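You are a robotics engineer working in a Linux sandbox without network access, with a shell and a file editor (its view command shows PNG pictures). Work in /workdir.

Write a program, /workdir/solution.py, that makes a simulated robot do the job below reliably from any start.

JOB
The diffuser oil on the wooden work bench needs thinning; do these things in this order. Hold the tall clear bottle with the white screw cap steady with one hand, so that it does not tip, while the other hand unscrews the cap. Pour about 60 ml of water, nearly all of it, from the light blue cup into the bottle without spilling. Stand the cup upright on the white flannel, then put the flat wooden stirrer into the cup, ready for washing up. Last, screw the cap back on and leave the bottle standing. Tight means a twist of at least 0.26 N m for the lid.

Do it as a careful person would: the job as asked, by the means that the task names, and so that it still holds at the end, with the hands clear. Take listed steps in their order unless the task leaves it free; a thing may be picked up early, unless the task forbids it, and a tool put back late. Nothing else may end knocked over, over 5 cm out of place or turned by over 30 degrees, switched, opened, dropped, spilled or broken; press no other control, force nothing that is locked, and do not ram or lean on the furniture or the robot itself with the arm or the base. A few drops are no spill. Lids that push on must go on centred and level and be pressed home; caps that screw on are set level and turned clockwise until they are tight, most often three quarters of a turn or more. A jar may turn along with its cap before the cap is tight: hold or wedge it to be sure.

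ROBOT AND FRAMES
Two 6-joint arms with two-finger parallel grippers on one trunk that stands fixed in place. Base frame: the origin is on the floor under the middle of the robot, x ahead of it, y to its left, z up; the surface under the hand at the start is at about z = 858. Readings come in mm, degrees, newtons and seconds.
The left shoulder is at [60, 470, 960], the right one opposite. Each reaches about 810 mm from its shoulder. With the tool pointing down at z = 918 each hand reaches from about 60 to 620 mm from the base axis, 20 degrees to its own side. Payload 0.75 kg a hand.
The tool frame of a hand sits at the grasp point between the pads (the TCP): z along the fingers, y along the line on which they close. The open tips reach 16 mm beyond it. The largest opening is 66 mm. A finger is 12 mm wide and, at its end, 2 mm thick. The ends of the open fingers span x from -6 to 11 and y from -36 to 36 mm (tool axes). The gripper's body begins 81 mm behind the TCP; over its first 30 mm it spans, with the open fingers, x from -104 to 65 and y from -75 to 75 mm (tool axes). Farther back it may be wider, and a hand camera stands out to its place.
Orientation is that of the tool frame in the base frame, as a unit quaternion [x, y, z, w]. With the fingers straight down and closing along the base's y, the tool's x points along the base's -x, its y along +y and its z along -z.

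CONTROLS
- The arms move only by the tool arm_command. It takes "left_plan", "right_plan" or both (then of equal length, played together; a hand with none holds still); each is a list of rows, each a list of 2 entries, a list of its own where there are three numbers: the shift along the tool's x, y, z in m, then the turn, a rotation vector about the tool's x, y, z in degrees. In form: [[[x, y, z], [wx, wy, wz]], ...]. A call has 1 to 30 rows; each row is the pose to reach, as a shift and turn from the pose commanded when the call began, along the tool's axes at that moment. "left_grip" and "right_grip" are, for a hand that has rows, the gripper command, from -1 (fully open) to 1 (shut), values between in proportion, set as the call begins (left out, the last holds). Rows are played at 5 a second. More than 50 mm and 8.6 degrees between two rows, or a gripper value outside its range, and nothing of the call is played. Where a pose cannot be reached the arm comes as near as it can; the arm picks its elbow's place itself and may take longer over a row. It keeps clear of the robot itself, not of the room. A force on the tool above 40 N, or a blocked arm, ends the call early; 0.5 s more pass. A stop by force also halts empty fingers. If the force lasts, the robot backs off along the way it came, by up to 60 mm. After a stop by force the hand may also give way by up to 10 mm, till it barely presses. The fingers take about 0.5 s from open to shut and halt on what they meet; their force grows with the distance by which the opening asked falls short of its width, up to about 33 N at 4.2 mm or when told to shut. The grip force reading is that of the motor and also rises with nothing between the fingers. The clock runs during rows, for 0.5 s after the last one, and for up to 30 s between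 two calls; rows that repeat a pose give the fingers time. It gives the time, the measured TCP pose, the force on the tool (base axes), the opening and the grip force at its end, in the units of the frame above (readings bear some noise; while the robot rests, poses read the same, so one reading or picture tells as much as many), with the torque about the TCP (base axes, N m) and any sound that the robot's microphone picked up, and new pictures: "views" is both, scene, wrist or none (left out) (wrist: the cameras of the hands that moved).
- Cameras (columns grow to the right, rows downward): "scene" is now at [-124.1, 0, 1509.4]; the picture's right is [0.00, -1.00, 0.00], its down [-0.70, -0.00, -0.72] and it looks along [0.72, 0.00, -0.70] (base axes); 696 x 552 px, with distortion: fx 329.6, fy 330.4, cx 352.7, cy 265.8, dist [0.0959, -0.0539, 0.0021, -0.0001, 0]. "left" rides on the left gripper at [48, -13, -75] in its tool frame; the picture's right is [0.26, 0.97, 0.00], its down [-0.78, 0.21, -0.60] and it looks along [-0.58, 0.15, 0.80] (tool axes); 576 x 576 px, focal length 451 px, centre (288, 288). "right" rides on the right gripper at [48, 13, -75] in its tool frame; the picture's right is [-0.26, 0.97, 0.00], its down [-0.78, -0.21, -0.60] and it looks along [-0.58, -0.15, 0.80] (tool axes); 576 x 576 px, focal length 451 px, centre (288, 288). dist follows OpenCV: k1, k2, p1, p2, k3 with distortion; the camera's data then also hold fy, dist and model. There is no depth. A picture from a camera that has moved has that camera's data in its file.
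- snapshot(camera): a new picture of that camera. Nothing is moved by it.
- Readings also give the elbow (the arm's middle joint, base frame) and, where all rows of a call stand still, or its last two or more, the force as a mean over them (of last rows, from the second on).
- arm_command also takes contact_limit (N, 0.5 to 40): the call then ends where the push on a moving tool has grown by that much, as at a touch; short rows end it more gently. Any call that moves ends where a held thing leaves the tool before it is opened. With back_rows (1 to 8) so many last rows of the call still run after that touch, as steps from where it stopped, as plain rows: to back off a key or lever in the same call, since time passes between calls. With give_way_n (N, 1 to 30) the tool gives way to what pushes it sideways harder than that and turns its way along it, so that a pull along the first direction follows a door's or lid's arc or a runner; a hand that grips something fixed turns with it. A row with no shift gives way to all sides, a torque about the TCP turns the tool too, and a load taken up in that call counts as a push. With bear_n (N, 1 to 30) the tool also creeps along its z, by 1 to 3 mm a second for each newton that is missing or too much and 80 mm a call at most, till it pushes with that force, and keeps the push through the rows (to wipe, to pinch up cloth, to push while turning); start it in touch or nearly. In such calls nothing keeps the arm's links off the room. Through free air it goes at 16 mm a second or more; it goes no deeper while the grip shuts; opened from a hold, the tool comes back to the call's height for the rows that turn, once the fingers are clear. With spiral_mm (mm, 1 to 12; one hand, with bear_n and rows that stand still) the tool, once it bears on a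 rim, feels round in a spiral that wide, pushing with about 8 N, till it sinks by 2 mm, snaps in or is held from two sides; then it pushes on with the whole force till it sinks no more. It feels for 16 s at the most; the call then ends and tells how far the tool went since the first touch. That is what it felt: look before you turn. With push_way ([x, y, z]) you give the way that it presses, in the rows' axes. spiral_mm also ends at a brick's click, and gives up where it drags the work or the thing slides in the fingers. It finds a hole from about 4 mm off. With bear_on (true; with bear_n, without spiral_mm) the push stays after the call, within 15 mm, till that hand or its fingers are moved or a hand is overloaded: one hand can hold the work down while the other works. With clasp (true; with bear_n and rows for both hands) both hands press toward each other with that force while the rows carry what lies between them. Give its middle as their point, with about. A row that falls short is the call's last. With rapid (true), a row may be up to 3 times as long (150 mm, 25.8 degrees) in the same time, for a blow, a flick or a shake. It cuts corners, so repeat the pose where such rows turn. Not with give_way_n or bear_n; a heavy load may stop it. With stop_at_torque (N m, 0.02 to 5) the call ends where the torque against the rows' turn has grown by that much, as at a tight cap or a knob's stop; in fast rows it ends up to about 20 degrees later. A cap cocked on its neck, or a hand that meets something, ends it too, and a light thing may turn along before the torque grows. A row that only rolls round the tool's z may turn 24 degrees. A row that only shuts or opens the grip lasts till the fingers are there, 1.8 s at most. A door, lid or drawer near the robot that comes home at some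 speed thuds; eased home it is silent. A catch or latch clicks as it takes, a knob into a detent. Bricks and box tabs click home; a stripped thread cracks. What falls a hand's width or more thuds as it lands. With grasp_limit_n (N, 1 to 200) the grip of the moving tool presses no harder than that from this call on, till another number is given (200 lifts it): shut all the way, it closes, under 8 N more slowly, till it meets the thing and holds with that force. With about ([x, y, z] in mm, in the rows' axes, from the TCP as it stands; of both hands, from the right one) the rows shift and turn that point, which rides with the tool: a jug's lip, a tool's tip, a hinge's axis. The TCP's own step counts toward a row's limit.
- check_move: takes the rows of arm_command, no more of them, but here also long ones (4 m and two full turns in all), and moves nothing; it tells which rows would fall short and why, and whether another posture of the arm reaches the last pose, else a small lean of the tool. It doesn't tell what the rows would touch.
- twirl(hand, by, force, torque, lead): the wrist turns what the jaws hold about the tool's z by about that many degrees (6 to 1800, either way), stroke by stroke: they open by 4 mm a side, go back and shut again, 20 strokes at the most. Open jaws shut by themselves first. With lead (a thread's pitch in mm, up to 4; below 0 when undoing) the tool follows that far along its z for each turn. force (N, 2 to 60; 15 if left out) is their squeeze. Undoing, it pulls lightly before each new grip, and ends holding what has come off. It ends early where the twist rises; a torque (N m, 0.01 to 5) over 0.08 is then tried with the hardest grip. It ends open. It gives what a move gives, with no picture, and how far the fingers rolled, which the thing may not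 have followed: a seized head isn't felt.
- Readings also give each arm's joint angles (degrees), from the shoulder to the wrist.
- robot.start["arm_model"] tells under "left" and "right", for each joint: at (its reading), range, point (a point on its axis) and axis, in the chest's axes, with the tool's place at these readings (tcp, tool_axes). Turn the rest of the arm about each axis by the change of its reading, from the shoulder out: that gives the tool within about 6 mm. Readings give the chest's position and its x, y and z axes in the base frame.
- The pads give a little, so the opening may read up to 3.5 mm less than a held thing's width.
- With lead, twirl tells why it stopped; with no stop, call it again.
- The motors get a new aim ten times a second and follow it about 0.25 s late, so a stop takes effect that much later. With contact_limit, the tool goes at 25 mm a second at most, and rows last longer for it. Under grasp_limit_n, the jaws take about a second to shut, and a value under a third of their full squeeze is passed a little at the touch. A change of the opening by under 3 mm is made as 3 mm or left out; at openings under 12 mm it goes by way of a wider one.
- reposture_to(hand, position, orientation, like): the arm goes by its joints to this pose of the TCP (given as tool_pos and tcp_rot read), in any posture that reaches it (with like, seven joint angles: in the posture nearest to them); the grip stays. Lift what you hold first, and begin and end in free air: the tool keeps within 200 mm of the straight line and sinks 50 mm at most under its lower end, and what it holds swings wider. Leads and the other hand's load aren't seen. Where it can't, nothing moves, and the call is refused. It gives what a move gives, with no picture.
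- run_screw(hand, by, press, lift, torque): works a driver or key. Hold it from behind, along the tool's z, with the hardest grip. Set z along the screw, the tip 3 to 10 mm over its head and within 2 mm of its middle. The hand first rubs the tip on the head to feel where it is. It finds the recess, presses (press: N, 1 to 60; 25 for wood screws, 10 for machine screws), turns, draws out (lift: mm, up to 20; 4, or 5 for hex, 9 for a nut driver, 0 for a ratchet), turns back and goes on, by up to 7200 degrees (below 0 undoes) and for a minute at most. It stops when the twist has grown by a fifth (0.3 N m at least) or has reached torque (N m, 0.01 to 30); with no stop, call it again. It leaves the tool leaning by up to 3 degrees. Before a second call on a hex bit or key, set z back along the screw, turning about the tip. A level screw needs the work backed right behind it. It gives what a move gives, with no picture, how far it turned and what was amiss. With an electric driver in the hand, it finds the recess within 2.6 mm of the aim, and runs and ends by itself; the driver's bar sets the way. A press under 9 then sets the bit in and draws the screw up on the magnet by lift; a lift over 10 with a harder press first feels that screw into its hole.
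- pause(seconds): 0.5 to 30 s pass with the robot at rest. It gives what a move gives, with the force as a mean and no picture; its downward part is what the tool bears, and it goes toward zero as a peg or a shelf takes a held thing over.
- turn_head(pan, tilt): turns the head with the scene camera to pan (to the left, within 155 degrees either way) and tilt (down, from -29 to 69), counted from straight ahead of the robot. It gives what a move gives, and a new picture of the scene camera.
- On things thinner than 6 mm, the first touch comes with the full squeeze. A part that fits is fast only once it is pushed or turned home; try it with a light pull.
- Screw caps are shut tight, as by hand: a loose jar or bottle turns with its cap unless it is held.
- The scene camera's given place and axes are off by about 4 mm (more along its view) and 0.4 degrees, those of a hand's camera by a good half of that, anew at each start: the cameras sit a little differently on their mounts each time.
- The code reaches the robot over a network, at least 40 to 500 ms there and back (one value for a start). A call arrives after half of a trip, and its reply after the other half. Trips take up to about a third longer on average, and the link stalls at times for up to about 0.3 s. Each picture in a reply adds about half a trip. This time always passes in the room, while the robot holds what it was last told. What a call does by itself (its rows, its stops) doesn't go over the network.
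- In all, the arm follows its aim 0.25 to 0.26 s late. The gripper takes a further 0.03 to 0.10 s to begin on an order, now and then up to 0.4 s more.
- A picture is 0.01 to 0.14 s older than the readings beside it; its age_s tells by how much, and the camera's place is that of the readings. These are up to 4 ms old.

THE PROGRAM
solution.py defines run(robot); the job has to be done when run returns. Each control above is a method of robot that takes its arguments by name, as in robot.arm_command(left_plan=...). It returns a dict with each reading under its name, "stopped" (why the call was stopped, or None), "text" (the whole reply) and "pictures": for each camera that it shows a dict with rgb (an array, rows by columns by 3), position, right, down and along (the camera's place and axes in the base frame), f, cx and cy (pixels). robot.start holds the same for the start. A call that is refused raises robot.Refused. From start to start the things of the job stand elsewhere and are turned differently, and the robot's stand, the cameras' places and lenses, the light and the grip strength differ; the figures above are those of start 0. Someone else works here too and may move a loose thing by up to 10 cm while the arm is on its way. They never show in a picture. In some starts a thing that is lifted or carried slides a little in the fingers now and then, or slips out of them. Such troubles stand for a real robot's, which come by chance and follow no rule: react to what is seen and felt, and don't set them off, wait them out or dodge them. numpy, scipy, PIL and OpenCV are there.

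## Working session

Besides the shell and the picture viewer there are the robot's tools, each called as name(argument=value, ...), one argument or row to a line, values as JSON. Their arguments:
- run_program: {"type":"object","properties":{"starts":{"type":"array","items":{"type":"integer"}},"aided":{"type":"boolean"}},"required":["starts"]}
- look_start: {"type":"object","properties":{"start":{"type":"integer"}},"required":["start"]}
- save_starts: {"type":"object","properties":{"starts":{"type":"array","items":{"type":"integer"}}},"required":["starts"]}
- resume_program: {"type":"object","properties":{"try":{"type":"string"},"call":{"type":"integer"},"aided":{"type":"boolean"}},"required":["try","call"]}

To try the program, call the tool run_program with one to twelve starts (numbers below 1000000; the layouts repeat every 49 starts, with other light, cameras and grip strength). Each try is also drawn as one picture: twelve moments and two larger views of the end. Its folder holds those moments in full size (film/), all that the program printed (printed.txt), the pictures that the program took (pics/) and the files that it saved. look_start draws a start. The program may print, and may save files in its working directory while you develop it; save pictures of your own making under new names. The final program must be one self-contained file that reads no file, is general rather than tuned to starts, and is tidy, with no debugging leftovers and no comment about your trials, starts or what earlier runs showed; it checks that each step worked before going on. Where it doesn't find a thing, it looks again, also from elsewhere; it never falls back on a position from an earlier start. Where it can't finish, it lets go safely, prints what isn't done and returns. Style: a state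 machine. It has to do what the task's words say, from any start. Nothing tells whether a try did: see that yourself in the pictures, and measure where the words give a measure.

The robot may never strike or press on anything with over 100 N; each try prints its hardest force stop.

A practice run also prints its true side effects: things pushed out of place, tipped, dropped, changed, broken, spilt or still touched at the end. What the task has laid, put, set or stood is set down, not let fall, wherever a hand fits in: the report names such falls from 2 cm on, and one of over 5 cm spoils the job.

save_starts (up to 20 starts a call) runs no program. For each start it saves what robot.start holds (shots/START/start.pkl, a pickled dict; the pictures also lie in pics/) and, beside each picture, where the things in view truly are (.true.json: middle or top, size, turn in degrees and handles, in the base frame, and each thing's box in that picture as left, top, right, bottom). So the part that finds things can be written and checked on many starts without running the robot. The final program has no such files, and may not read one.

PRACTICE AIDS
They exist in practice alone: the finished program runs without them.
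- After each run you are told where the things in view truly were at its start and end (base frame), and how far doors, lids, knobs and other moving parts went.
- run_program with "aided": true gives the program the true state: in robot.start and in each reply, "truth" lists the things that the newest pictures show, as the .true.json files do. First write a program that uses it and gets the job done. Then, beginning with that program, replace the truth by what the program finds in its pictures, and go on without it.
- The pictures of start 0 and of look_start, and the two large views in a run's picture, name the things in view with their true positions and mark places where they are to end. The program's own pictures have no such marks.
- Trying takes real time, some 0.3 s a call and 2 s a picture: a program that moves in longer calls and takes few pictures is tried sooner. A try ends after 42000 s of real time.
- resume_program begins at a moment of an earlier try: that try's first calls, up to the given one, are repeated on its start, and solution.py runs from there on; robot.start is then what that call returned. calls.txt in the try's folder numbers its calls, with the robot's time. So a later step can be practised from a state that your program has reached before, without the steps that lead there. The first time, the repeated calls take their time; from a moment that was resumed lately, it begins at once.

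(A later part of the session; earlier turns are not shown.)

```bash
cd /workdir/dev && cat c_see.py
```

```text
# ---------------------------------------------------------------- seeing

WOOD = np.array([176.0, 138.0, 95.0])
CELL = 2.5
EDGE = np.array([1, 2, 3, 2, 0, -2, -3, -2, -1]) / 8
RIDGE = np.array([1, 2, 3, 4, 5, 4, 3, 2, 1]) / 25


def sample(image, pixels):
    """Values of an image at a table of pixels; NaN outside it."""
    return cv2.remap(image.astype(np.float32), pixels.astype(np.float32), None, cv2.INTER_LINEAR,
                     borderValue=[np.nan] * 4)


def level_grid(low, high, z, step=CELL):
    axes = np.arange(low[0], high[0], step), np.arange(low[1], high[1], step), z
    return np.stack(np.meshgrid(*axes, indexing="ij"), -1)[:, :, 0]


def mosaic(views, shade, grid):
    """The mean shade that the views show at the points of a grid; 0 where none shows them."""
    values = np.array([sample(shade(view), view.project(grid)) for view in views])
    return np.nansum(values, 0) / (np.isfinite(values).sum(0) + 0.06 * len(views))


def balance(views, bench):
    """Gives each camera the colour gains under which the bench has the colour of wood."""
    patch = level_grid((370, -450), (560, 550), bench, 5)
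    for carrier in {view.carrier for view in views}:
        colours = np.concatenate([sample(v.rgb, v.project(patch)) for v in views if v.carrier is carrier])
        colours = colours[colours.max(2) > 50]
        tint = np.median(colours / np.maximum(colours[:, 1:2], 1), 0)
        carrier.gains = (WOOD / (tint * np.median(colours[:, 1]))).astype(np.float32)


def wooden(view):
    _, red, blue = view.tints
    return ramp(np.abs(red - 0.26), 0.16, 0.11) * ramp(np.abs(blue + 0.41), 0.22, 0.16)


def pale_wood(view):
    level, red, blue = view.tints
    woody = ramp(np.abs(red - 0.2), 0.22, 0.16) * ramp(np.abs(blue + 0.34), 0.3, 0.22)
    return woody * (np.log(level / WOOD[2]) + blue)


def light_blue(view):
    _, red, blue = view.tints
    return ramp(blue - red, -0.2, 0.25) * ramp(blue, -0.2, -0.02)


def dark_blue(view):
    _, red, blue = view.tints
    bluer = cv2.morphologyEx(cv2.GaussianBlur(np.nan_to_num(blue - red / 2), (0, 0), 0.8), cv2.MORPH_TOPHAT, disc(40))
    return np.maximum(ramp(blue + red / 2, 0.02, 0.45), ramp(bluer, 0.04, 0.8))


def white(view):
    level, red, blue = view.tints
    return ramp(np.hypot(red, blue), 0.45, 0.05) * ramp(level, -20, 110)


def matt_grey(view):
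    level, red, blue = view.tints
    grain = cv2.blur(np.nan_to_num(np.abs(cv2.Laplacian(np.log(level + 20), -1, ksize=3))), (5, 5))
    return ramp(np.hypot(red, blue), 0.6, 0.1) * ramp(grain, 0.9, 0.3)


def colours(view):
    """Unlike the shades above this has three channels, and any change of them counts as an edge."""
    level, red, blue = view.tints
    return np.dstack([0.3 * np.log(level), red, blue])


def outline(view, points):
    """Samples on the outline of a convex body: weights on its points, and outward normals in the picture."""
    pixels = view.project(points)
    hull = cv2.convexHull(pixels.astype(np.float32), returnPoints=False).ravel()
    after = np.roll(hull, -1)
    edges = pixels[after] - pixels[hull]
    lengths = np.linalg.norm(edges, axis=1) + 1e-9
    ends = np.cumsum(lengths)
    marks = np.linspace(0, ends[-1], int(np.clip(ends[-1] / 4, 20, 300)), endpoint=False)
    edge = np.searchsorted(ends, marks)
    weights = np.zeros((len(marks), len(points)))
    weights[np.arange(len(marks)), hull[edge]] = (ends[edge] - marks) / lengths[edge]
    weights[np.arange(len(marks)), after[edge]] += 1 - weights.sum(1)
    return weights, edges[edge, ::-1] * [1, -1] / lengths[edge, None]


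def fit_outline(parts, views, guess, spread, reaches=(9, 6, 4, 2.5, 1.5, 1.5)):
    """Moves a thing from a guessed pose until its parts' outlines lie on the edges of their shades in all views.

    The spread is the guess's doubt along and about its axes; the reaches are how far the edge is sought, in mm.
    Returns the pose and the share of the visible outline that fits.
    """
    sights = [(view, part, shade(view), kernel) for view in views for part, shade, kernel in parts
              if view.sees(apply(guess, part)).mean() > 0.2]
    values, share = np.zeros(6), 0.0
    prior = 1 / (np.array(spread) + 1e-3)
    for reach in reaches:
        slopes, misses, fitting, visible = [np.diag(prior)], [-values * prior], 0.0, 0
        poses = [nudged(guess, values + 0.01 * e) for e in np.eye(7)[:, 1:]]
        for view, part, image, kernel in sights:
            points = apply(poses[0], part)
            weights, normals = outline(view, points)
            pixels = view.project(np.array([apply(pose, weights @ part) for pose in poses]))
            span = max(1.5, reach * view.focal[0] / np.linalg.norm(points.mean(0) - view.origin))
            steps = np.arange(-int(2 * span) - 4, int(2 * span) + 5) / 2
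            profiles = sample(image, pixels[0, :, None] + steps[:, None] * normals[:, None])
            signs = ndimage.correlate1d(profiles, kernel, axis=1)[:, 4:-4]
            if signs.ndim == 3:
                signs = 0.3 * np.tanh(np.linalg.norm(signs, axis=2) / 0.3)
            steps, seen = steps[4:-4], np.isfinite(signs[:, signs.shape[1] // 2])
            signs = np.nan_to_num(signs)
            best = (signs * (1 - 0.4 * (steps / span) ** 2)).argmax(1)
            miss, strength = steps[best], ramp(signs[np.arange(len(best)), best], 0.03, 0.15) * seen
            fitting += np.sum(strength * (np.abs(miss) < max(1.1, (0.7 if image.ndim == 2 else 0.3) * span)))
            visible += seen.sum()
            trust = np.sqrt(strength / (1 + (2.5 * miss / span) ** 2)) / 2
            slopes.append((np.sum((pixels[1:] - pixels[0]) * normals, 2) * trust).T / 0.01)
            misses.append(miss * trust)
        values = values + np.linalg.lstsq(np.concatenate(slopes), np.concatenate(misses), rcond=None)[0]
        share = fitting / max(visible, 25)
    return nudged(guess, values), share


def fit_held(thing, views, guess, spread):
    """The same for a thing in the shadow of the fingers, where its shade tells its edge only roughly."""
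    edges = [(shape, colours, EDGE) for shape in thing.shapes]
    starts = [guess] + [fit_outline(thing.held_parts, views, guess, spread, reaches)[0]
                        for reaches in ((4, 3, 2, 1.5), (12, 9, 6, 4, 2.5, 1.5))]
    fits = [fit_outline(edges, views, start, np.minimum(spread, 2), (2, 1.5, 1, 1.5)) for start in starts]
    return max(fits, key=lambda fit: fit[1] - 0.006 * sum(gap_between(fit[0], guess)))


def disc(diameter):
    return cv2.getStructuringElement(cv2.MORPH_ELLIPSE, (int(diameter / CELL) | 1,) * 2)


def search(thing, views, grid):
    """How well a thing's marks stand out from the wood, for each of its yaws at each point of a level grid."""
    maps = [mosaic(views, shade, grid + UP * z) for _, shade, z in thing.marks]
    maps = [ramp(cv2.morphologyEx(image, cv2.MORPH_TOPHAT, disc(thing.width)), 0, thing.contrast) for image in maps]
    wood = mosaic(views, wooden, grid)
    scores = np.zeros((len(thing.yaws), *wood.shape), np.float32)
    for score, yaw in zip(scores, np.radians(thing.yaws)):
        for image, (shapes, _, _) in zip(maps, thing.marks):
            inside = np.zeros((111, 111), np.uint8)
            for shape in shapes:
                corners = np.round((shape @ rot_z(yaw).T)[:, 1::-1] / CELL + 55).astype(np.int32)
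                cv2.fillConvexPoly(inside, cv2.convexHull(corners), 1)
            border = cv2.dilate(inside, disc(28)) - inside
            score += (cv2.filter2D(image, -1, inside / inside.sum())
                      + cv2.filter2D(0.3 * wood - image, -1, border / border.sum())) / len(maps)
    return scores


def locate(thing, views, grid, allowed, height_doubt):
    """The pose of a thing that stands on the allowed part of a level grid, and how sure that is (0 to about 1).

    Its last known pose is preferred a little to the three places that stand out most.
    """
    scores, guesses, found = search(thing, views, grid).clip(0) * allowed, [], []
    if thing.pose is not None:
        guesses.append((thing.pose, 1.4 * scores[:, np.linalg.norm(grid - thing.place, axis=2) < 12].max(initial=0)))
    for _ in range(3):
        k, i, j = np.unravel_index(scores.argmax(), scores.shape)
        for yaw in thing.yaw_tries:
            pose, _ = fit_outline(thing.parts, views, turned(frame(grid[i, j]), thing.yaws[k] + yaw),
                                  thing.spread(10, 0), np.minimum([20, 14], thing.width / 6))
            guesses.append((pose, scores[k, i, j]))
        scores[:, np.linalg.norm(grid - grid[i, j], axis=2) < 25] = 0
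    for guess, score in guesses:
        pose, share = fit_outline(thing.parts, views, guess, thing.spread(8, height_doubt),
                                  np.minimum([9, 6, 4, 2.5, 1.5, 1.5], thing.width / 6))
        found.append((pose, share * score ** 0.5))
    pose, sureness = max(found, key=lambda fit: fit[1])
    likes = [turned(pose, yaw) for yaw in range(0, 360, thing.symmetry)]
    return min(likes, key=lambda like: gap_between(like, guesses[0][0])[1]), sureness


# ---------------------------------------------------------------- the things of the job

def ring(radius, z, count=40, squareness=2.0):
    a = np.linspace(0, 2 * np.pi, count, endpoint=False)
    ways = np.c_[np.cos(a), np.sin(a)]
    return np.c_[radius * ways / np.linalg.norm(ways, squareness, axis=1)[:, None], np.full(count, float(z))]


def box(xs, ys, zs):
    return np.array(list(itertools.product(xs, ys, zs)), float)


def balls(*groups):
    """Spheres (x, y, z, radius) from pairs of centres and a radius."""
    return np.concatenate([np.insert(np.reshape(centres, (-1, 3)) * 1.0, 3, radius, 1) for centres, radius in groups])


def moved(pose, spheres):
    return np.c_[apply(pose, spheres[:, :3]), spheres[:, 3]]


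class Thing:
    """A loose thing. Its frame lies in the middle of its foot, z up; `pose` is None unless it lies by itself.

    It is searched for at all `yaws` by its `marks`, level cuts (shapes, shade, height) that are narrower than `width`.
    Its pose is fitted by its convex `parts` (points, shade, kernel). `body` holds the spheres that it fills.
    It is taken in one of its `grips` (cost, tool pose), turned by one of its `spins`: the fingers come in from
    `stand_off`, opened to `span`, and shut on its `girth`.
    """

    yaws = yaw_tries = spins = [0]
    contrast, symmetry, mass, spills, flat = 0.7, 360, 0.0, False, False
    pose, done = None, False

    @property
    def place(self):
        return self.pose[:3, 3]

    @property
    def spheres(self):
        return moved(self.pose, self.body)

    @property
    def held_parts(self):
        return self.parts

    @property
    def shapes(self):
        return [points for points, _, kernel in self.parts if kernel is EDGE]

    def fit_near(self, view):
        return fit_outline(self.parts, [view], self.pose, self.spread(4, 1))

    def spread(self, across, up):
        return [across, across, up, 0, 0, 1.5 * across * (len(self.yaws) > 1)]


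class Cap(Thing):
    name, width, spins = "cap", 70, range(0, 360, 15)
    stand_off, span, girth = 55, 56, 36
    GRIP_HEIGHT = 23.0
    SHAPE = np.r_[ring(19.1, 0), ring(18.3, 28.5), ring(17, 30)]
    parts, held_parts = [(SHAPE, white, EDGE)], [(SHAPE, matt_grey, EDGE)]
    marks = [([SHAPE], white, 5), ([SHAPE], white, 28)]
    body = balls((np.r_[ring(11, 8, 6), ring(11, 22, 6)], 8))
    grips = [(cost, frame(UP * z, tool_axes(0, pitch)))
             for z, (cost, pitch) in itertools.product([GRIP_HEIGHT], ((0, 45), (0.5, 58), (1, 33)))]


class Bottle(Thing):
    name, width, symmetry, yaws, yaw_tries, spins = "bottle", 130, 90, (0, 45), (0, 30, 60), range(0, 360, 10)
    stand_off, span, girth, mass, spills = 70, 66, 36, 0.25, True
    CAP_SEAT, MOUTH, LEAD = 186.5, 213.0, 4.0
    LABEL = np.r_[ring(38.7, 22, 60, 3.3), ring(38.7, 106.5, 60, 3.3)]
    BAND = (ring(38, 108.5, 60, 3.3), dark_blue, RIDGE)
    COLLAR = np.r_[ring(19, 181), ring(19, 185)]
    body = balls((box([0], [0], [46, 75, 105]), 46), ([0, 0, 140], 30), ([0, 0, 175], 20), ([0, 0, 199], 22))
    grips = [(0, backed(frame(UP * 169, tool_axes(0, 4, 180)), 4))]
    shut = True

    @property
    def parts(self):
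        top = Cap.SHAPE + UP * self.CAP_SEAT if self.shut else self.COLLAR
        return [(self.LABEL, white, EDGE), self.BAND, (top, white, EDGE)]

    @property
    def marks(self):
        return [([self.LABEL], white, 50)] + [([Cap.SHAPE], white, self.CAP_SEAT + 20)] * self.shut


class Cup(Thing):
    """Its glossy wall looks blue only a little inside its true outline."""

    name, width, spins = "cup", 130, range(0, 360, 15)
    stand_off, span, girth, mass, spills = 75, 66, 57.5, 0.08, True
    RIM, HEIGHT, FLOOR = 33.1, 85.0, 8.5
    shapes = [np.r_[ring(27.3, 0), ring(28.5, 2), ring(RIM, HEIGHT - 1), ring(RIM - 0.7, HEIGHT)]]
    parts = [(np.r_[ring(27.3, 0), ring(32.7, HEIGHT + 0.5)], light_blue, EDGE)]
    marks = [([ring(28 + z / 17, 0)], light_blue, z) for z in (5, 45, 82)]
    body = balls((np.concatenate([ring(20 + z / 17, z, 10) for z in (8, 31, 55, 78)]), 8))
    grips = [(cost, frame(UP * 35, tool_axes(0, pitch))) for cost, pitch in ((0, 32), (1.5, 44))]

    def fit_near(self, view):
        return fit_held(self, [view], self.pose, self.spread(4, 1))


class Stirrer(Thing):
    """The paddle is at its +x end."""

    name, width, yaws, contrast = "stirrer", 32, range(0, 360, 3), 0.25
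    stand_off, span, girth, flat = 55, 40, 10.5, True
    TIP = (90, 0, 3)
    SHAPES = [box([-90, 50], [-6, 6], [0, 6]), box([50, 90], [-10, 10], [0, 6])]
    parts = [(shape, pale_wood, EDGE) for shape in SHAPES]
    marks = [(SHAPES, pale_wood, 5)]
    body = balls((box(range(-84, 50, 12), [0], [6]), 6), (box([58, 70, 84], [-4, 4], [6]), 6))
    grips = [(cost, frame((x, 0, z), tool_axes(heading, pitch))) for cost, x, z, heading, pitch in (
        (0, -48, 19.5, 0, 50), (0, -48, 19.5, 0, 65), (0.5, -48, 18, 0, 80),
        (3, -48, 17.5, 0, 105), (3, -48, 17.5, 180, 85), (4, -30, 19.5, 180, 60))]


class Flannel(Thing):
    name, width, symmetry, yaws = "flannel", 200, 90, range(0, 90, 6)
    THICK = 4.0
    SHAPE = box([-79, 79], [-79, 79], [3])
    parts = [(SHAPE, white, EDGE)]
    marks = [([SHAPE], white, 4)]
    body = balls((box([-55, 0, 55], [-55, 0, 55], [-26]), 30))
```

```bash
cd /workdir/dev && cat d_move.py e_plan.py
```

```text
# ---------------------------------------------------------------- driving the robot

MAX_OPENING = 66.0
SURVEY = {
    "left": [[-6, -61, 132, 81, 72, 67], [-8, 11, 61, 78, 108, 46], [7, 18, 49, 60, 104, 55],
             [82, 5, 60, -20, 118, 87], [80, -2, 88, -63, 91, -41], [63, 13, 70, -74, 101, -120],
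             [50, 20, 51, -52, 78, -153], [81, -24, 112, -68, 35, -162], [-26, -40, 106, 18, 84, -119]],
    "right": [[-5, 9, 55, 18, 112, -85], [0, 7, 76, 91, 80, 74], [-32, -55, 131, 84, 72, 116],
              [5, -60, 129, 52, 62, 68], [30, 20, 49, 38, 90, 34], [73, -9, 96, -44, 48, 163],
              [63, -15, 102, -74, 38, -83], [56, 22, 49, -50, 85, -131], [79, -16, 85, -32, 116, 13]],
}


class Driver:
    """Plays joint paths as rows, makes up for the soft joints and keeps the readings."""

    def __init__(self, robot):
        self.robot = robot
        self.arms = {name: Arm(name, robot.start) for name in HANDS}
        for arm, other in itertools.permutations(self.arms.values()):
            arm.other = other
        self.head = Head()
        self.reply = robot.start

    def call(self, control, **arguments):
        try:
            self.reply = getattr(self.robot, control)(**arguments)
        except self.robot.Refused as refusal:
            raise Trouble(f"{control} was refused: {refusal}") from None
        for arm in self.arms.values():
            if arm.name + "_joint angles" in self.reply:
                arm.note(self.reply)
        return self.reply

    def view(self, arm):
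        return View(self.robot.snapshot(camera=arm.name)["pictures"][arm.name], arm)

    def scene(self, pan=0.0, tilt=48.0):
        return View(self.call("turn_head", pan=float(pan), tilt=float(tilt))["pictures"]["scene"], self.head)

    def send(self, aims, **options):
        """Plays lists of motor aims, all of one length, for one or both arms."""
        poses = {arm: [arm.chain(q)[0] for q in [arm.aim, *rows]] for arm, rows in aims.items()}
        sizes = np.max([[gap_between(a, b) for a, b in zip(p, p[1:])] for p in poses.values()], 0)
        parts = (sizes / [45, 7.5]).max(1).astype(int) + 1
        times = np.concatenate([k + np.arange(1, n + 1) / n for k, n in enumerate(parts)])
        aims = {arm: resample([arm.aim, *rows], np.arange(len(rows) + 1), times) for arm, rows in aims.items()}
        for batch in np.array_split(np.arange(len(times)), -(-len(times) // 30)):
            plans = {}
            for arm, rows in aims.items():
                undo = np.linalg.inv(arm.chain(arm.aim)[0])
                steps = [undo @ arm.chain(q)[0] for q in rows[batch]]
                plans[arm.name + "_plan"] = [
                    [(s[:3, 3] / 1000).tolist(), Rot.from_matrix(s[:3, :3]).as_rotvec(degrees=True).tolist()]
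                    for s in steps]
            reply = self.call("arm_command", **plans, **options)
            for arm, rows in aims.items():
                arm.aim = rows[batch[-1]]
                if reply["stopped"]:
                    self.rejoin(arm)
            if reply["stopped"]:
                break
        return reply

    def rejoin(self, arm):
        """Takes up an arm's state after the robot has moved or stopped it by itself."""
        arm.goal = arm.joints
        arm.aim = arm.read - arm.trail(arm.goal, 0)
        arm.way, arm.trim = np.zeros(6), np.zeros(6)

    def anchor(self, arm):
        """In free air: commands the present aim outright, so that later rows start from a known pose."""
        pose = arm.chain(arm.aim)[0]
        self.call("reposture_to", hand=arm.name, position=pose[:3, 3].tolist(),
                  orientation=Rot.from_matrix(pose[:3, :3]).as_quat().tolist(),
                  like=np.insert(np.degrees(arm.aim), 2, 0).tolist())
        arm.trim = np.zeros(6)

    def play(self, paths, speed=150.0, spin=36.0, **options):
        """Moves along joint paths, easing in and out; speed is in mm and spin in degrees a second."""
        paths = {arm: np.array([arm.goal, *path]) for arm, path in paths.items()}
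        clocks = {}
        for arm, path in paths.items():
            poses = [arm.chain(q)[0] for q in path]
            sizes = np.array([gap_between(a, b) for a, b in zip(poses, poses[1:])]) / [speed, spin]
            swing = np.degrees(np.abs(np.diff(path, axis=0)).max(1)) / (1.6 * spin)
            clocks[arm] = np.r_[0, np.cumsum(np.maximum(sizes.max(1), swing) + 1e-6)]
        count = int(5 * max(clock[-1] for clock in clocks.values())) + 3
        pace = np.minimum(np.minimum(np.arange(count) + 1, count - np.arange(count)), 3)
        aims = {}
        for arm, path in paths.items():
            aims[arm] = []
            for q in resample(path, clocks[arm] / clocks[arm][-1], np.cumsum(pace) / pace.sum()):
                step = q - arm.goal
                arm.way = np.clip(arm.way + step / np.radians(0.08), -1, 1)
                arm.trim = arm.trim * np.exp(-np.abs(step).max() / 0.5)
                arm.goal = q
                aims[arm].append(q - arm.zero - arm.trail(q, arm.way) + arm.trim)
        return self.send(aims, **options)

    def move(self, arm, path, **options):
        if path is None:
            raise Trouble(f"the {arm.name} arm cannot reach where it has to go")
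        reply = self.play({arm: path}, **options)
        if reply["stopped"]:
            raise Trouble(f"the {arm.name} arm was stopped: {reply['stopped']}")

    def line(self, arm, *poses, **options):
        self.move(arm, arm.follow(poses, arm.goal), **options)

    def settle(self, arm, within=2.5, tries=3):
        """Trims the motors' aim until the tool rests on its goal."""
        for _ in range(tries):
            distance, angle = gap_between(arm.pose, arm.forward(arm.goal))
            short = np.clip(arm.goal - arm.joints, -0.03, 0.03)
            short[np.abs(short) < np.radians([0.1, 0.12, 0.25, 0.35, 0.3, 0.4])] = 0
            if (distance < within and angle < 1.2) or not short.any():
                break
            arm.trim = arm.trim + np.where(short * arm.way < 0, 0.2, 0.8) * short
            arm.way = np.where(short == 0, arm.way, np.sign(short))
            self.send({arm: [arm.goal - arm.zero - arm.trail(arm.goal, arm.way) + arm.trim] * 2})

    def touch_down(self, arm, pose):
        """Sinks a little past a pose in which the tool or its load meets the bench, then takes the push off."""
        self.line(arm, raised(pose, -4), speed=15.0)
        self.line(arm, raised(pose, max(arm.pose[2, 3] - pose[2, 3] - 0.5, -4)), speed=15.0)

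    def leave(self, arm, pose):
        """Goes out to a pose in free air."""
        self.line(arm, pose, speed=55.0)
        arm.entry = None

    def grip(self, arm, opening):
        """Sets the fingers' opening; 0 shuts them. Returns the opening reached."""
        order = {arm.name + "_grip": float(np.clip(1 - 2 * opening / MAX_OPENING, -1, 1))}
        if opening == 0 or abs(arm.opening - opening) > 1.5:
            self.send({arm: [arm.aim] * 4}, **order)
        return arm.opening

    def survey(self):
        """Pictures of the bench from many postures of both arms, and from the head."""
        views = [self.scene(pan) for pan in (15, -15)]
        for arm in self.arms.values():
            self.anchor(arm)
        for k in range(len(SURVEY["left"])):
            paths = {arm: np.linspace(arm.goal, np.radians(SURVEY[name][k]), 20) for name, arm in self.arms.items()}
            if self.play(paths, speed=220.0)["stopped"]:
                raise Trouble("an arm was stopped while looking round")
            pictures = self.send({arm: [arm.aim] for arm in paths}, views="wrist")["pictures"]
            views += [View(pictures[arm.name], arm) for arm in paths]
        self.play({arm: np.linspace(arm.goal, READY, 20) for arm in self.arms.values()}, speed=220.0)
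        return views


def resample(path, clock, times):
    return np.array([np.interp(times, clock, column) for column in np.transpose(path)]).T


# ---------------------------------------------------------------- keeping clear

FINGER_BALLS = balls((box([-3, 6], [2.5], [12.5]), 3.5), (box([-4.5, 6], [5], [0]), 6), (box([-7, 9], [9], [-16]), 9),
                     (box([-11, 14], [13], [-33]), 13), (box([-11, 14], [16], [-52]), 16), ([0, 16, -76], 24))
HAND_BALLS = balls((box([-14, 8], [-58, -29, 0, 29, 58], [-102]), 24), ([44, 0, -92], 21), ([-50, 0, -115], 30),
                   ([-80, 0, -107], 32), ([0, 0, -135], 40), ([15, 0, -170], 45))
NO_BALLS = np.zeros((0, 4))
LEVERS = np.array([700, 700, 500, 220, 240, 120])
CLEAR = 25.0

Plan = collections.namedtuple("Plan", "cost arm stances hold path")


def cheapest(plans):
    return min(filter(None, plans), key=lambda plan: plan.cost, default=None)


def spacing(a, b):
    """The least gap between two sets of spheres."""
    return (cdist(a[:, :3], b[:, :3]) - a[:, 3:] - b[:, 3]).min(initial=np.inf)


def tip_balls(opening, thing=None, hold=None):
    """The spheres of both fingers and of what they hold, in the tool frame."""
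    finger = FINGER_BALLS + [0, opening / 2, 0, 0]
    return np.r_[finger, finger * [1, -1, 1, 1], moved(np.linalg.inv(hold), thing.body) if thing else NO_BALLS]


def link_balls(arm, q):
    """The tool's pose, and the spheres from the arm's foot to its wrist; the seventh is the elbow."""
    pose, _, points = arm.chain(q)
    links = np.c_[resample(points[1:4], [0, 5, 12], [0, *range(13)]) + arm.error[6:9], [95] + [42] * 13]
    links[0, 2] -= 50
    return frame(arm.error[6:9]) @ pose, links


def strain(arm, poses):
    """How near to its joints' limits an arm comes at the worst of some poses; infinite if there is no play left."""
    worst = 0.0
    for pose in poses:
        q = arm.posture(pose)
        margins = 0 if q is None else np.degrees(np.minimum(q - JOINT_LOW, JOINT_HIGH - q))
        if np.min(margins) < 4:
            return np.inf
        worst = max(worst, ramp(margins, np.array([15, 17, 22, 22, 24, 22]), 0) ** 2 @ [3, 4, 6, 4, 5, 4])
    return worst


class Bench:
    """The bench top: where it is bare, and how far any point is from the clutter on it.

    The spheres are the places where things of the job have been seen, which do not count as clutter.
    """

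    STEP, TALL = 8.0, 280.0

    def __init__(self, views, z, spheres):
        self.z = z
        self.grid = level_grid((100, -800), (900, 800), z, self.STEP)
        self.sides = spheres[:, 1].min(initial=-530) - 70, spheres[:, 1].max(initial=480) + 120
        apart = np.linalg.norm(self.grid[:, :, None, :2] - spheres[:, :2], axis=3) - spheres[:, 3]
        woods = {view: view.without(wooden(view), spheres) for view in views}
        levels = np.arange(0, self.TALL + 160, self.STEP)
        air = np.array([mosaic(views, woods.get, self.grid + UP * level) for level in levels[:13]]) > 0.35
        air[0] |= (apart < 20).any(2)
        specks, _ = ndimage.label(~air[0], np.ones((3, 3)))
        air[0] |= np.bincount(specks.ravel())[specks] < 5
        labels, _ = ndimage.label(ndimage.binary_opening(air[0], iterations=3))
        top = labels == 1 + np.bincount(labels.ravel())[1:].argmax()
        columns = np.flatnonzero(top.any(0) & (np.abs(self.grid[0, :, 1]) < 450))
        edge = np.polyval(np.polyfit(columns, top.argmax(0)[columns], 1), np.arange(top.shape[1]))
        self.depth = depth = (np.arange(len(top))[:, None] - edge) * self.STEP
        heights = np.where(air.any(0), air.argmax(0) * self.STEP, self.TALL) * (depth > 150)
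        self.bare = (ndimage.distance_transform_edt(air[0] & (depth > 0)) - 1) * self.STEP
        filled = ndimage.grey_dilation(heights, 3)[..., None] > levels
        filled |= np.maximum.accumulate(heights == self.TALL)[..., None] & (levels < self.TALL)
        overhung = (depth > 275) & (apart[..., spheres[:, 2] > z + 150] > 210).all(2)
        filled |= overhung[..., None] & (levels > 160) & (levels <= self.TALL)
        self.distances = ndimage.distance_transform_edt(~filled) * self.STEP

    def look_up(self, table, points):
        cells = (points - self.grid[0, 0]) / self.STEP
        return ndimage.map_coordinates(table, cells.T[:table.ndim], order=1, mode="nearest")

    def side_room(self, y):
        return np.minimum(y - self.sides[0], self.sides[1] - y)

    def clearance(self, spheres):
        """The least gap between spheres and the clutter, or the sides of the space that the robot knows."""
        gaps = np.minimum(self.look_up(self.distances, spheres[:, :3]), self.side_room(spheres[:, 1]) + CLEAR)
        return (gaps - spheres[:, 3]).min()


class Space:
    """The free space of one arm, with the other in the posture `partner`.

    Where `near` is given, the tips (fingers and load) may come close to these things, to the bench and to the
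    other arm's tips.
    """

    def __init__(self, arm, bench, things, tips, near=None, partner=READY):
        self.arm, self.bench, self.tips, self.exempt = arm, bench, tips, 0 if near is None else len(tips)
        pose, links = link_balls(arm.other, partner)
        lying = [thing for thing in things if thing.pose is not None]
        self.far = np.concatenate([links, moved(pose, HAND_BALLS)] + [t.spheres for t in lying if t not in (near or ())])
        self.near = np.concatenate([moved(pose, tip_balls(MAX_OPENING, arm.other.thing, arm.other.hold))]
                                   + [t.spheres for t in lying if t in (near or ())])

    def room(self, q):
        pose, links = link_balls(self.arm, q)
        hand = moved(pose, np.r_[self.tips, HAND_BALLS])
        whole = np.r_[hand, links[5:]]
        wary = whole[self.exempt:]
        return min(self.bench.clearance(whole), spacing(whole, self.far), spacing(wary, self.near),
                   (wary[:, 2] - wary[:, 3]).min() - self.bench.z, spacing(hand[:-2], links) + CLEAR,
                   self.bench.side_room(links[6, 1]) - 85)

    def plans(self, scripts):
        """Plans, the cheapest first, for those scripts (cost, stances of a thing, hold on it) that can be played."""
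        queue = [(cost + strain(self.arm, (s @ hold for s in stances)), k, stances, hold, None)
                 for k, (cost, stances, hold) in enumerate(scripts)]
        heapq.heapify(queue)
        while queue and queue[0][0] < np.inf:
            cost, k, stances, hold, path = heapq.heappop(queue)
            if path:
                yield Plan(cost, self.arm, stances, hold, path)
                continue
            path = self.arm.follow([s @ hold for s in stances[1:]], self.arm.posture(stances[0] @ hold))
            room = min(map(self.room, path[:-1:2] + path[-1:])) if path else 0
            if room > 6:
                heapq.heappush(queue, (cost + 4 * ramp(room, 28, 6) ** 2, k, stances, hold, path))

    def route(self, start, goal, upright=None):
        """A clear joint path between two postures, or None. `upright` is a tool axis that has to keep pointing up."""
        ends = np.array([start, goal])
        slack = np.array([self.room(q) - 2 for q in ends])

        def fits(q):
            if upright is not None and self.arm.chain(q)[0][2, :3] @ upright < np.cos(np.radians(24)):
                return False
            return self.room(q) >= min(CLEAR, *(slack + 0.1 * np.linalg.norm((ends - q) * LEVERS, axis=1)))

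        def leg(i, j):
            return np.linspace(nodes[i], nodes[j], int(np.linalg.norm((nodes[i] - nodes[j]) * LEVERS) / 18) + 2)[1:]

        for count in (0, 40, 200):
            nodes = np.array([start, goal, *filter(fits, self.vias(ends, upright, count))])
            lengths, proven = cdist(nodes * LEVERS, nodes * LEVERS) + 60, set()
            for _ in range(1 + 6 * count):
                nexts = dijkstra(lengths, indices=1, return_predecessors=True)[1]
                if nexts[0] < 0:
                    break
                legs = [(0, nexts[0])]
                while legs[-1][1] != 1:
                    legs.append((legs[-1][1], nexts[legs[-1][1]]))
                for i, j in sorted(set(legs) - proven):
                    if not all(map(fits, [*leg(i, j)[3::6], *leg(i, j)])):
                        lengths[i, j] = lengths[j, i] = 0
                        break
                    proven.add((i, j))
                else:
                    return np.concatenate([leg(i, j) for i, j in legs])
        return None

    def vias(self, ends, upright, count):
        """Postures by which a route might go: off both ends, and at random between them."""
        poses = [raised(backed(self.arm.forward(q), back), up)
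                 for q in ends for back in (0, 70) for up in (15, 70, 150, 240)][:count]
        chance = np.random.default_rng(count)
        for u in chance.uniform(size=count):
            pose = self.arm.forward([1 - u, u] @ ends + chance.normal(size=6) * (0.2 + count / 1000))
            if upright is not None:
                pose[:3, :3] = righting(pose[:3, :3] @ upright) @ pose[:3, :3]
            poses.append(raised(pose, chance.uniform(0, 200)))
        postures = [self.arm.posture(pose) for pose in poses if pose[2, 3] < self.bench.z + 450]
        return [q for q in postures if q is not None]
```

```bash
cd /workdir/dev && cat f_hand.py
```

```text
# ---------------------------------------------------------------- finding, fetching and putting down

SURE, SHIFTED = 0.2, 18.0
BENCH_TOP = (170, -700), (730, 700)


def withdrawn(stance, hold, distance):
    """The stance that goes with the tool backed off along its fingers."""
    return stance @ frame(-hold[:3, 2] * distance)


class Handler(Driver):
    """Looks for the things and moves them about. A `use` is a function from an arm and a hold to a plan or None."""

    def __init__(self, robot):
        super().__init__(robot)
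        self.things = Cup(), Bottle(), Stirrer(), Flannel(), Cap()
        self.cup, self.bottle, self.stirrer, self.flannel, self.cap = self.things
        self.views, self.visited, self.bench = [], NO_BALLS, None
        self.chance = np.random.default_rng(0)

    def carrier(self, thing):
        return next((arm for arm in self.arms.values() if arm.thing is thing), None)

    def space(self, arm, tips, near=None, partner=READY):
        return Space(arm, self.bench, self.things, tips, near, partner)

    def present_space(self, arm):
        return self.space(arm, tip_balls(arm.opening, arm.thing, arm.hold), partner=arm.other.goal)

    def travel(self, arm, goal):
        """Goes to a posture through free air."""
        arm.entry = None
        if not np.allclose(arm.goal, goal, atol=1e-3):
            upright = arm.hold[2, :3] if arm.thing and arm.thing.spills else None
            self.move(arm, self.present_space(arm).route(arm.goal, goal, upright), speed=150.0 if arm.thing else 220.0)
        arm.entry = arm.forward(goal)

    def back_off(self, arm):
        """After a trouble: notes a lost load, opens an empty hand and goes out the way it came in."""
        if arm.thing and abs(arm.opening - arm.thing.girth) > 7:
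            arm.thing.pose, arm.thing = frame([*arm.pose[:2, 3], self.bench.z]), None
        if not arm.thing:
            self.grip(arm, MAX_OPENING)
        if arm.entry is not None and arm.follow([arm.entry], arm.goal):
            self.leave(arm, arm.entry)

    def park(self, *arms):
        """Takes arms out of the way, keeping upright what can spill."""
        for arm in arms:
            goal = READY
            if arm.thing and arm.thing.spills:
                scripts = [(z / 100 - y / 100, [turned(frame((380, arm.side * y, self.bench.z + z)), spin)], arm.hold)
                           for y, z, spin in itertools.product((260, 430), (40, 140), range(0, 360, 20))]
                plan = next(self.present_space(arm).plans(scripts), None)
                goal = plan.path[0] if plan else arm.goal
            self.travel(arm, goal)

    # looking

    def look(self, arm, point, toward=None, apart=None, dip=36):
        """A view of a point by an empty hand, from near the posture `toward` and another side than the view `apart`."""
        toward = arm.goal if toward is None else toward
        space, eye, scripts = self.present_space(arm), np.linalg.inv(arm.eye()), []
        screens = np.r_[space.far, space.near]
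        screens = screens[np.linalg.norm(screens[:, :2] - point[:2], axis=1) > 45]
        for distance, heading, pitch in itertools.product((260, 340, 450, 600), range(-140, 141, 14), (24, 38, 52, 66)):
            way = tool_axes(heading, pitch)[:, 2]
            sight = balls((np.linspace(point - way * 50, point - way * distance, 20), 0))
            cost = distance / 70 + 8 * ramp(spacing(sight, screens), 35, 0) + ((pitch - dip) / 20) ** 2
            if apart:
                cost += 8 * ramp(np.degrees(np.arccos(way @ apart.pose[:3, 2] * 0.9999)), 55, 0)
            for roll in (-90, 90):
                camera = frame(point - way * distance, tool_axes(heading, pitch, roll))
                q = arm.posture(camera @ eye)
                if q is not None:
                    scripts.append((cost + np.linalg.norm((q - toward) * LEVERS) / 300, [camera], eye))
        plan = next(space.plans(scripts), None)
        if plan:
            self.travel(arm, plan.path[0])
        return self.view(arm)

    def look_round(self):
        """Views of the whole bench by the head and by the empty hands, from other places each time."""
        views = []
        for arm in [arm for arm in self.arms.values() if not arm.thing]:
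            for y in (420, 230, 40):
                point = np.array([430, arm.side * y, self.bench.z + 120]) + self.chance.uniform(-50, 50, 3)
                views.append(self.look(arm, point, dip=55))
            self.park(arm)
        return views + [self.scene(pan) for pan in (20, -20)]

    def map_bench(self, z):
        self.visited = np.concatenate([self.visited] + [t.spheres for t in self.things if t.pose is not None])
        self.bench = Bench(self.views, z, self.visited)

    def seek(self, thing, views, corners, z, height_doubt):
        """Locates a thing on the bench top, between two corners."""
        grid = level_grid(*corners, z)
        depths = self.bench.look_up(self.bench.depth, grid).T
        return locate(thing, views, grid, (depths > 18) & (depths < 350), height_doubt)

    def find(self, things, views):
        for thing in things:
            pose, sureness = self.seek(thing, views, BENCH_TOP, self.bench.z, 4)
            if sureness > SURE:
                thing.pose = pose

    def find_again(self):
        """Locates anew, anywhere on the bench, whatever lies there and is still needed."""
        self.find([thing for thing in self.things if thing.pose is not None and not thing.done], self.look_round())
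        self.map_bench(self.bench.z)

    def confirm(self, thing, views):
        """Makes sure that a thing is about where it was, and refines its pose."""
        pose, sureness = self.seek(thing, views, (thing.place - 220, thing.place + 220), thing.place[2], 1.5)
        stayed = sureness > SURE and max(gap_between(pose, thing.pose)) < SHIFTED
        if stayed or sureness > 2 * SURE:
            thing.pose = pose
        if not stayed:
            raise Trouble(f"the {thing.name} is not where it was expected")

    def check_hold(self, arm):
        """Measures, by the hand's own camera, how the thing sits in the fingers."""
        view = self.view(arm)
        if abs(arm.opening - arm.thing.girth) > 7:
            raise Trouble(f"the {arm.thing.name} has left the fingers")
        pose, share = fit_held(arm.thing, [view], arm.load_pose, [6, 0.2, 6, 0.3, 6, 0.3])
        if share > 0.5:
            arm.hold = np.linalg.inv(pose) @ arm.pose

    def sight_up(self, arm, target, height):
        """Views a held thing and its target together, from two sides, with the other hand, and corrects both.

        Returns the target's shift.
        """
        before = target.place
        views = [self.look(arm.other, before + UP * height)]
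        views.append(self.look(arm.other, before + UP * height, apart=views[0]))
        self.confirm(target, views + [self.scene()])
        target.pose, _ = fit_outline(target.parts, views, target.pose, [3, 3, 3, 0, 0, 3], (3, 2, 1.5))
        self.check_hold(arm)
        seen, share = fit_held(arm.thing, views, arm.load_pose, [3, 3, 4, 1, 2, 1])
        if share < 0.3:
            raise Trouble(f"the {arm.thing.name} is not to be seen in the hand")
        arm.hold = np.linalg.inv(seen) @ arm.pose
        return frame(target.place - before)

    def watch_hold(self, arm):
        """After sighting up: one more view by the other hand, to follow a thing that slides in the fingers."""
        seen, share = fit_held(arm.thing, [self.view(arm.other)], arm.load_pose, [3, 0.3, 3, 0.3, 3, 0.3])
        if share > 0.7 and max(gap_between(seen, arm.load_pose)) > 4:
            arm.hold = np.linalg.inv(seen) @ arm.pose

    # taking

    def graspings(self, arm, thing, grips, pose=None):
        """Plans to come in on a thing in one of some grips and to lift it."""
        stances = [turned(thing.pose if pose is None else pose, spin) for spin in thing.spins]
        scripts = [(cost, [withdrawn(s, hold, thing.stand_off), s, raised(s, 45)], hold)
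                   for s in stances for cost, hold in grips]
        return self.space(arm, tip_balls(thing.span), [thing, self.flannel]).plans(scripts)

    def surround(self, thing, plan):
        """Brings open fingers round a thing, watching it on the way. Returns the tool's pose as it should be."""
        if plan is None:
            raise Trouble(f"the {thing.name} is out of reach")
        arm, grip = plan.arm, np.linalg.inv(thing.pose) @ plan.stances[1] @ plan.hold
        self.grip(arm, MAX_OPENING)
        self.confirm(thing, [self.look(arm, thing.spheres[:, :3].mean(0), plan.path[0], dip=45), self.scene()])
        self.grip(arm, thing.span)
        self.travel(arm, plan.path[0])
        for distance in (28, 7 * thing.flat):
            pose, share = thing.fit_near(self.view(arm))
            if share < 0.35 or gap_between(pose, thing.pose)[0] > SHIFTED:
                raise Trouble(f"the {thing.name} is not in front of the fingers")
            thing.pose = pose
            self.line(arm, backed(pose @ grip, distance + 20), backed(pose @ grip, distance), speed=50.0)
            self.settle(arm, tries=2)
        if thing.flat:
            self.touch_down(arm, thing.pose @ grip)
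        return thing.pose @ grip

    def shut(self, arm, thing):
        if abs(self.grip(arm, 0) - thing.girth) > 4:
            raise Trouble(f"the fingers have missed the {thing.name}")

    def pick(self, thing, grips):
        """Lifts a thing in one of the grips listed for each arm."""
        plan = cheapest(next(self.graspings(arm, thing, grips[arm]), None) for arm in grips)
        wanted, arm = self.surround(thing, plan), plan.arm
        self.shut(arm, thing)
        arm.thing, arm.hold, thing.pose = thing, plan.hold @ np.linalg.inv(wanted) @ arm.pose, None
        arm.hold[1, 3] = 0
        self.leave(arm, raised(wanted, 45))
        self.check_hold(arm)
        return arm

    def fetch(self, thing, use):
        """Gets a thing into a hand that can use it, by way of the bench if need be. Returns the plan for the use."""
        self.empty_hands(but=thing)
        plans = {arm: [(cost, hold, use(arm, hold)) for cost, hold in thing.grips] for arm in self.arms.values()}
        apt = {arm: [(cost + plan.cost, hold) for cost, hold, plan in plans[arm] if plan] for arm in plans}
        if not any(apt.values()):
            raise Trouble(f"no hand can take the {thing.name} where it has to go")
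        for _ in range(4):
            arm = self.carrier(thing)
            arm = arm or self.pick(thing, {a: apt[a] + [(12, hold) for _, hold in thing.grips] for a in apt})
            plan = use(arm, arm.hold)
            if plan:
                return plan
            self.put_aside(arm, lambda pose: cheapest(next(self.graspings(a, thing, apt[a], pose), None) for a in apt))
        raise Trouble(f"the {thing.name} could not be handed over")

    # putting down

    def puttings(self, arm, thing, hold, places, near=()):
        """Plans to set a thing down at one of some places (cost, pose) and to back off."""
        scripts = [(cost, [raised(s, 45), s, withdrawn(s, hold, thing.stand_off)], hold)
                   for cost, pose in places for s in (turned(pose, spin) for spin in range(0, 360, 15))]
        return self.space(arm, tip_balls(thing.span, thing, hold), near).plans(scripts)

    def put(self, plan):
        """From above the planned place: sets the thing down and lets go."""
        arm, stance = plan.arm, plan.stances[1]
        self.check_hold(arm)
        self.line(arm, raised(stance, 25) @ arm.hold, raised(stance, 8) @ arm.hold, speed=50.0)
        self.touch_down(arm, stance @ arm.hold)
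        self.let_go(arm, stance)

    def let_go(self, arm, stance):
        thing, arm.thing = arm.thing, None
        thing.pose = stance
        self.grip(arm, thing.span)
        self.leave(arm, backed(stance @ arm.hold, thing.stand_off))

    def put_aside(self, arm, taking, toward=(400, 0)):
        """Sets the held thing down on the bare bench, where `taking` gives a good plan for what comes next."""
        thing = arm.thing
        others = np.concatenate([t.spheres for t in self.things if t.pose is not None])
        spots = level_grid((260, -360), (600, 420), self.bench.z, 40).reshape(-1, 3)
        spots = spots[self.bench.look_up(self.bench.bare, spots) > 55]
        gaps = (cdist(spots[:, :2], others[:, :2]) - others[:, 3]).min(1)
        costs = 5 * ramp(gaps, 130, 40) + np.linalg.norm(spots[:, :2] - toward, axis=1) / 120
        options = []
        for k in np.argsort(np.where(gaps > 45, costs, np.inf))[:40]:
            for plan in itertools.islice(self.puttings(arm, thing, arm.hold, [(costs[k], frame(spots[k]))]),
                                         1 if len(thing.spins) > 1 else 12):
                sequel = taking(plan.stances[1])
                if sequel and self.bench.look_up(self.bench.bare, apply(plan.stances[1], thing.body[:, :3])).min() > 8:
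                    options.append(plan._replace(cost=plan.cost + sequel.cost))
            if len(options) > 12:
                break
        if not options:
            raise Trouble(f"there is no place to put the {thing.name} down")
        self.travel(arm, cheapest(options).path[0])
        self.put(cheapest(options))
        self.park(arm)

    def empty_hands(self, but=None):
        """Each hand lays what it carries down on its own side, where it can take it again."""
        for arm in self.arms.values():
            thing = arm.thing
            if thing not in (None, but):
                self.put_aside(arm, lambda pose: next(self.graspings(arm, thing, thing.grips, pose), None),
                               (420, 330 * arm.side))
```

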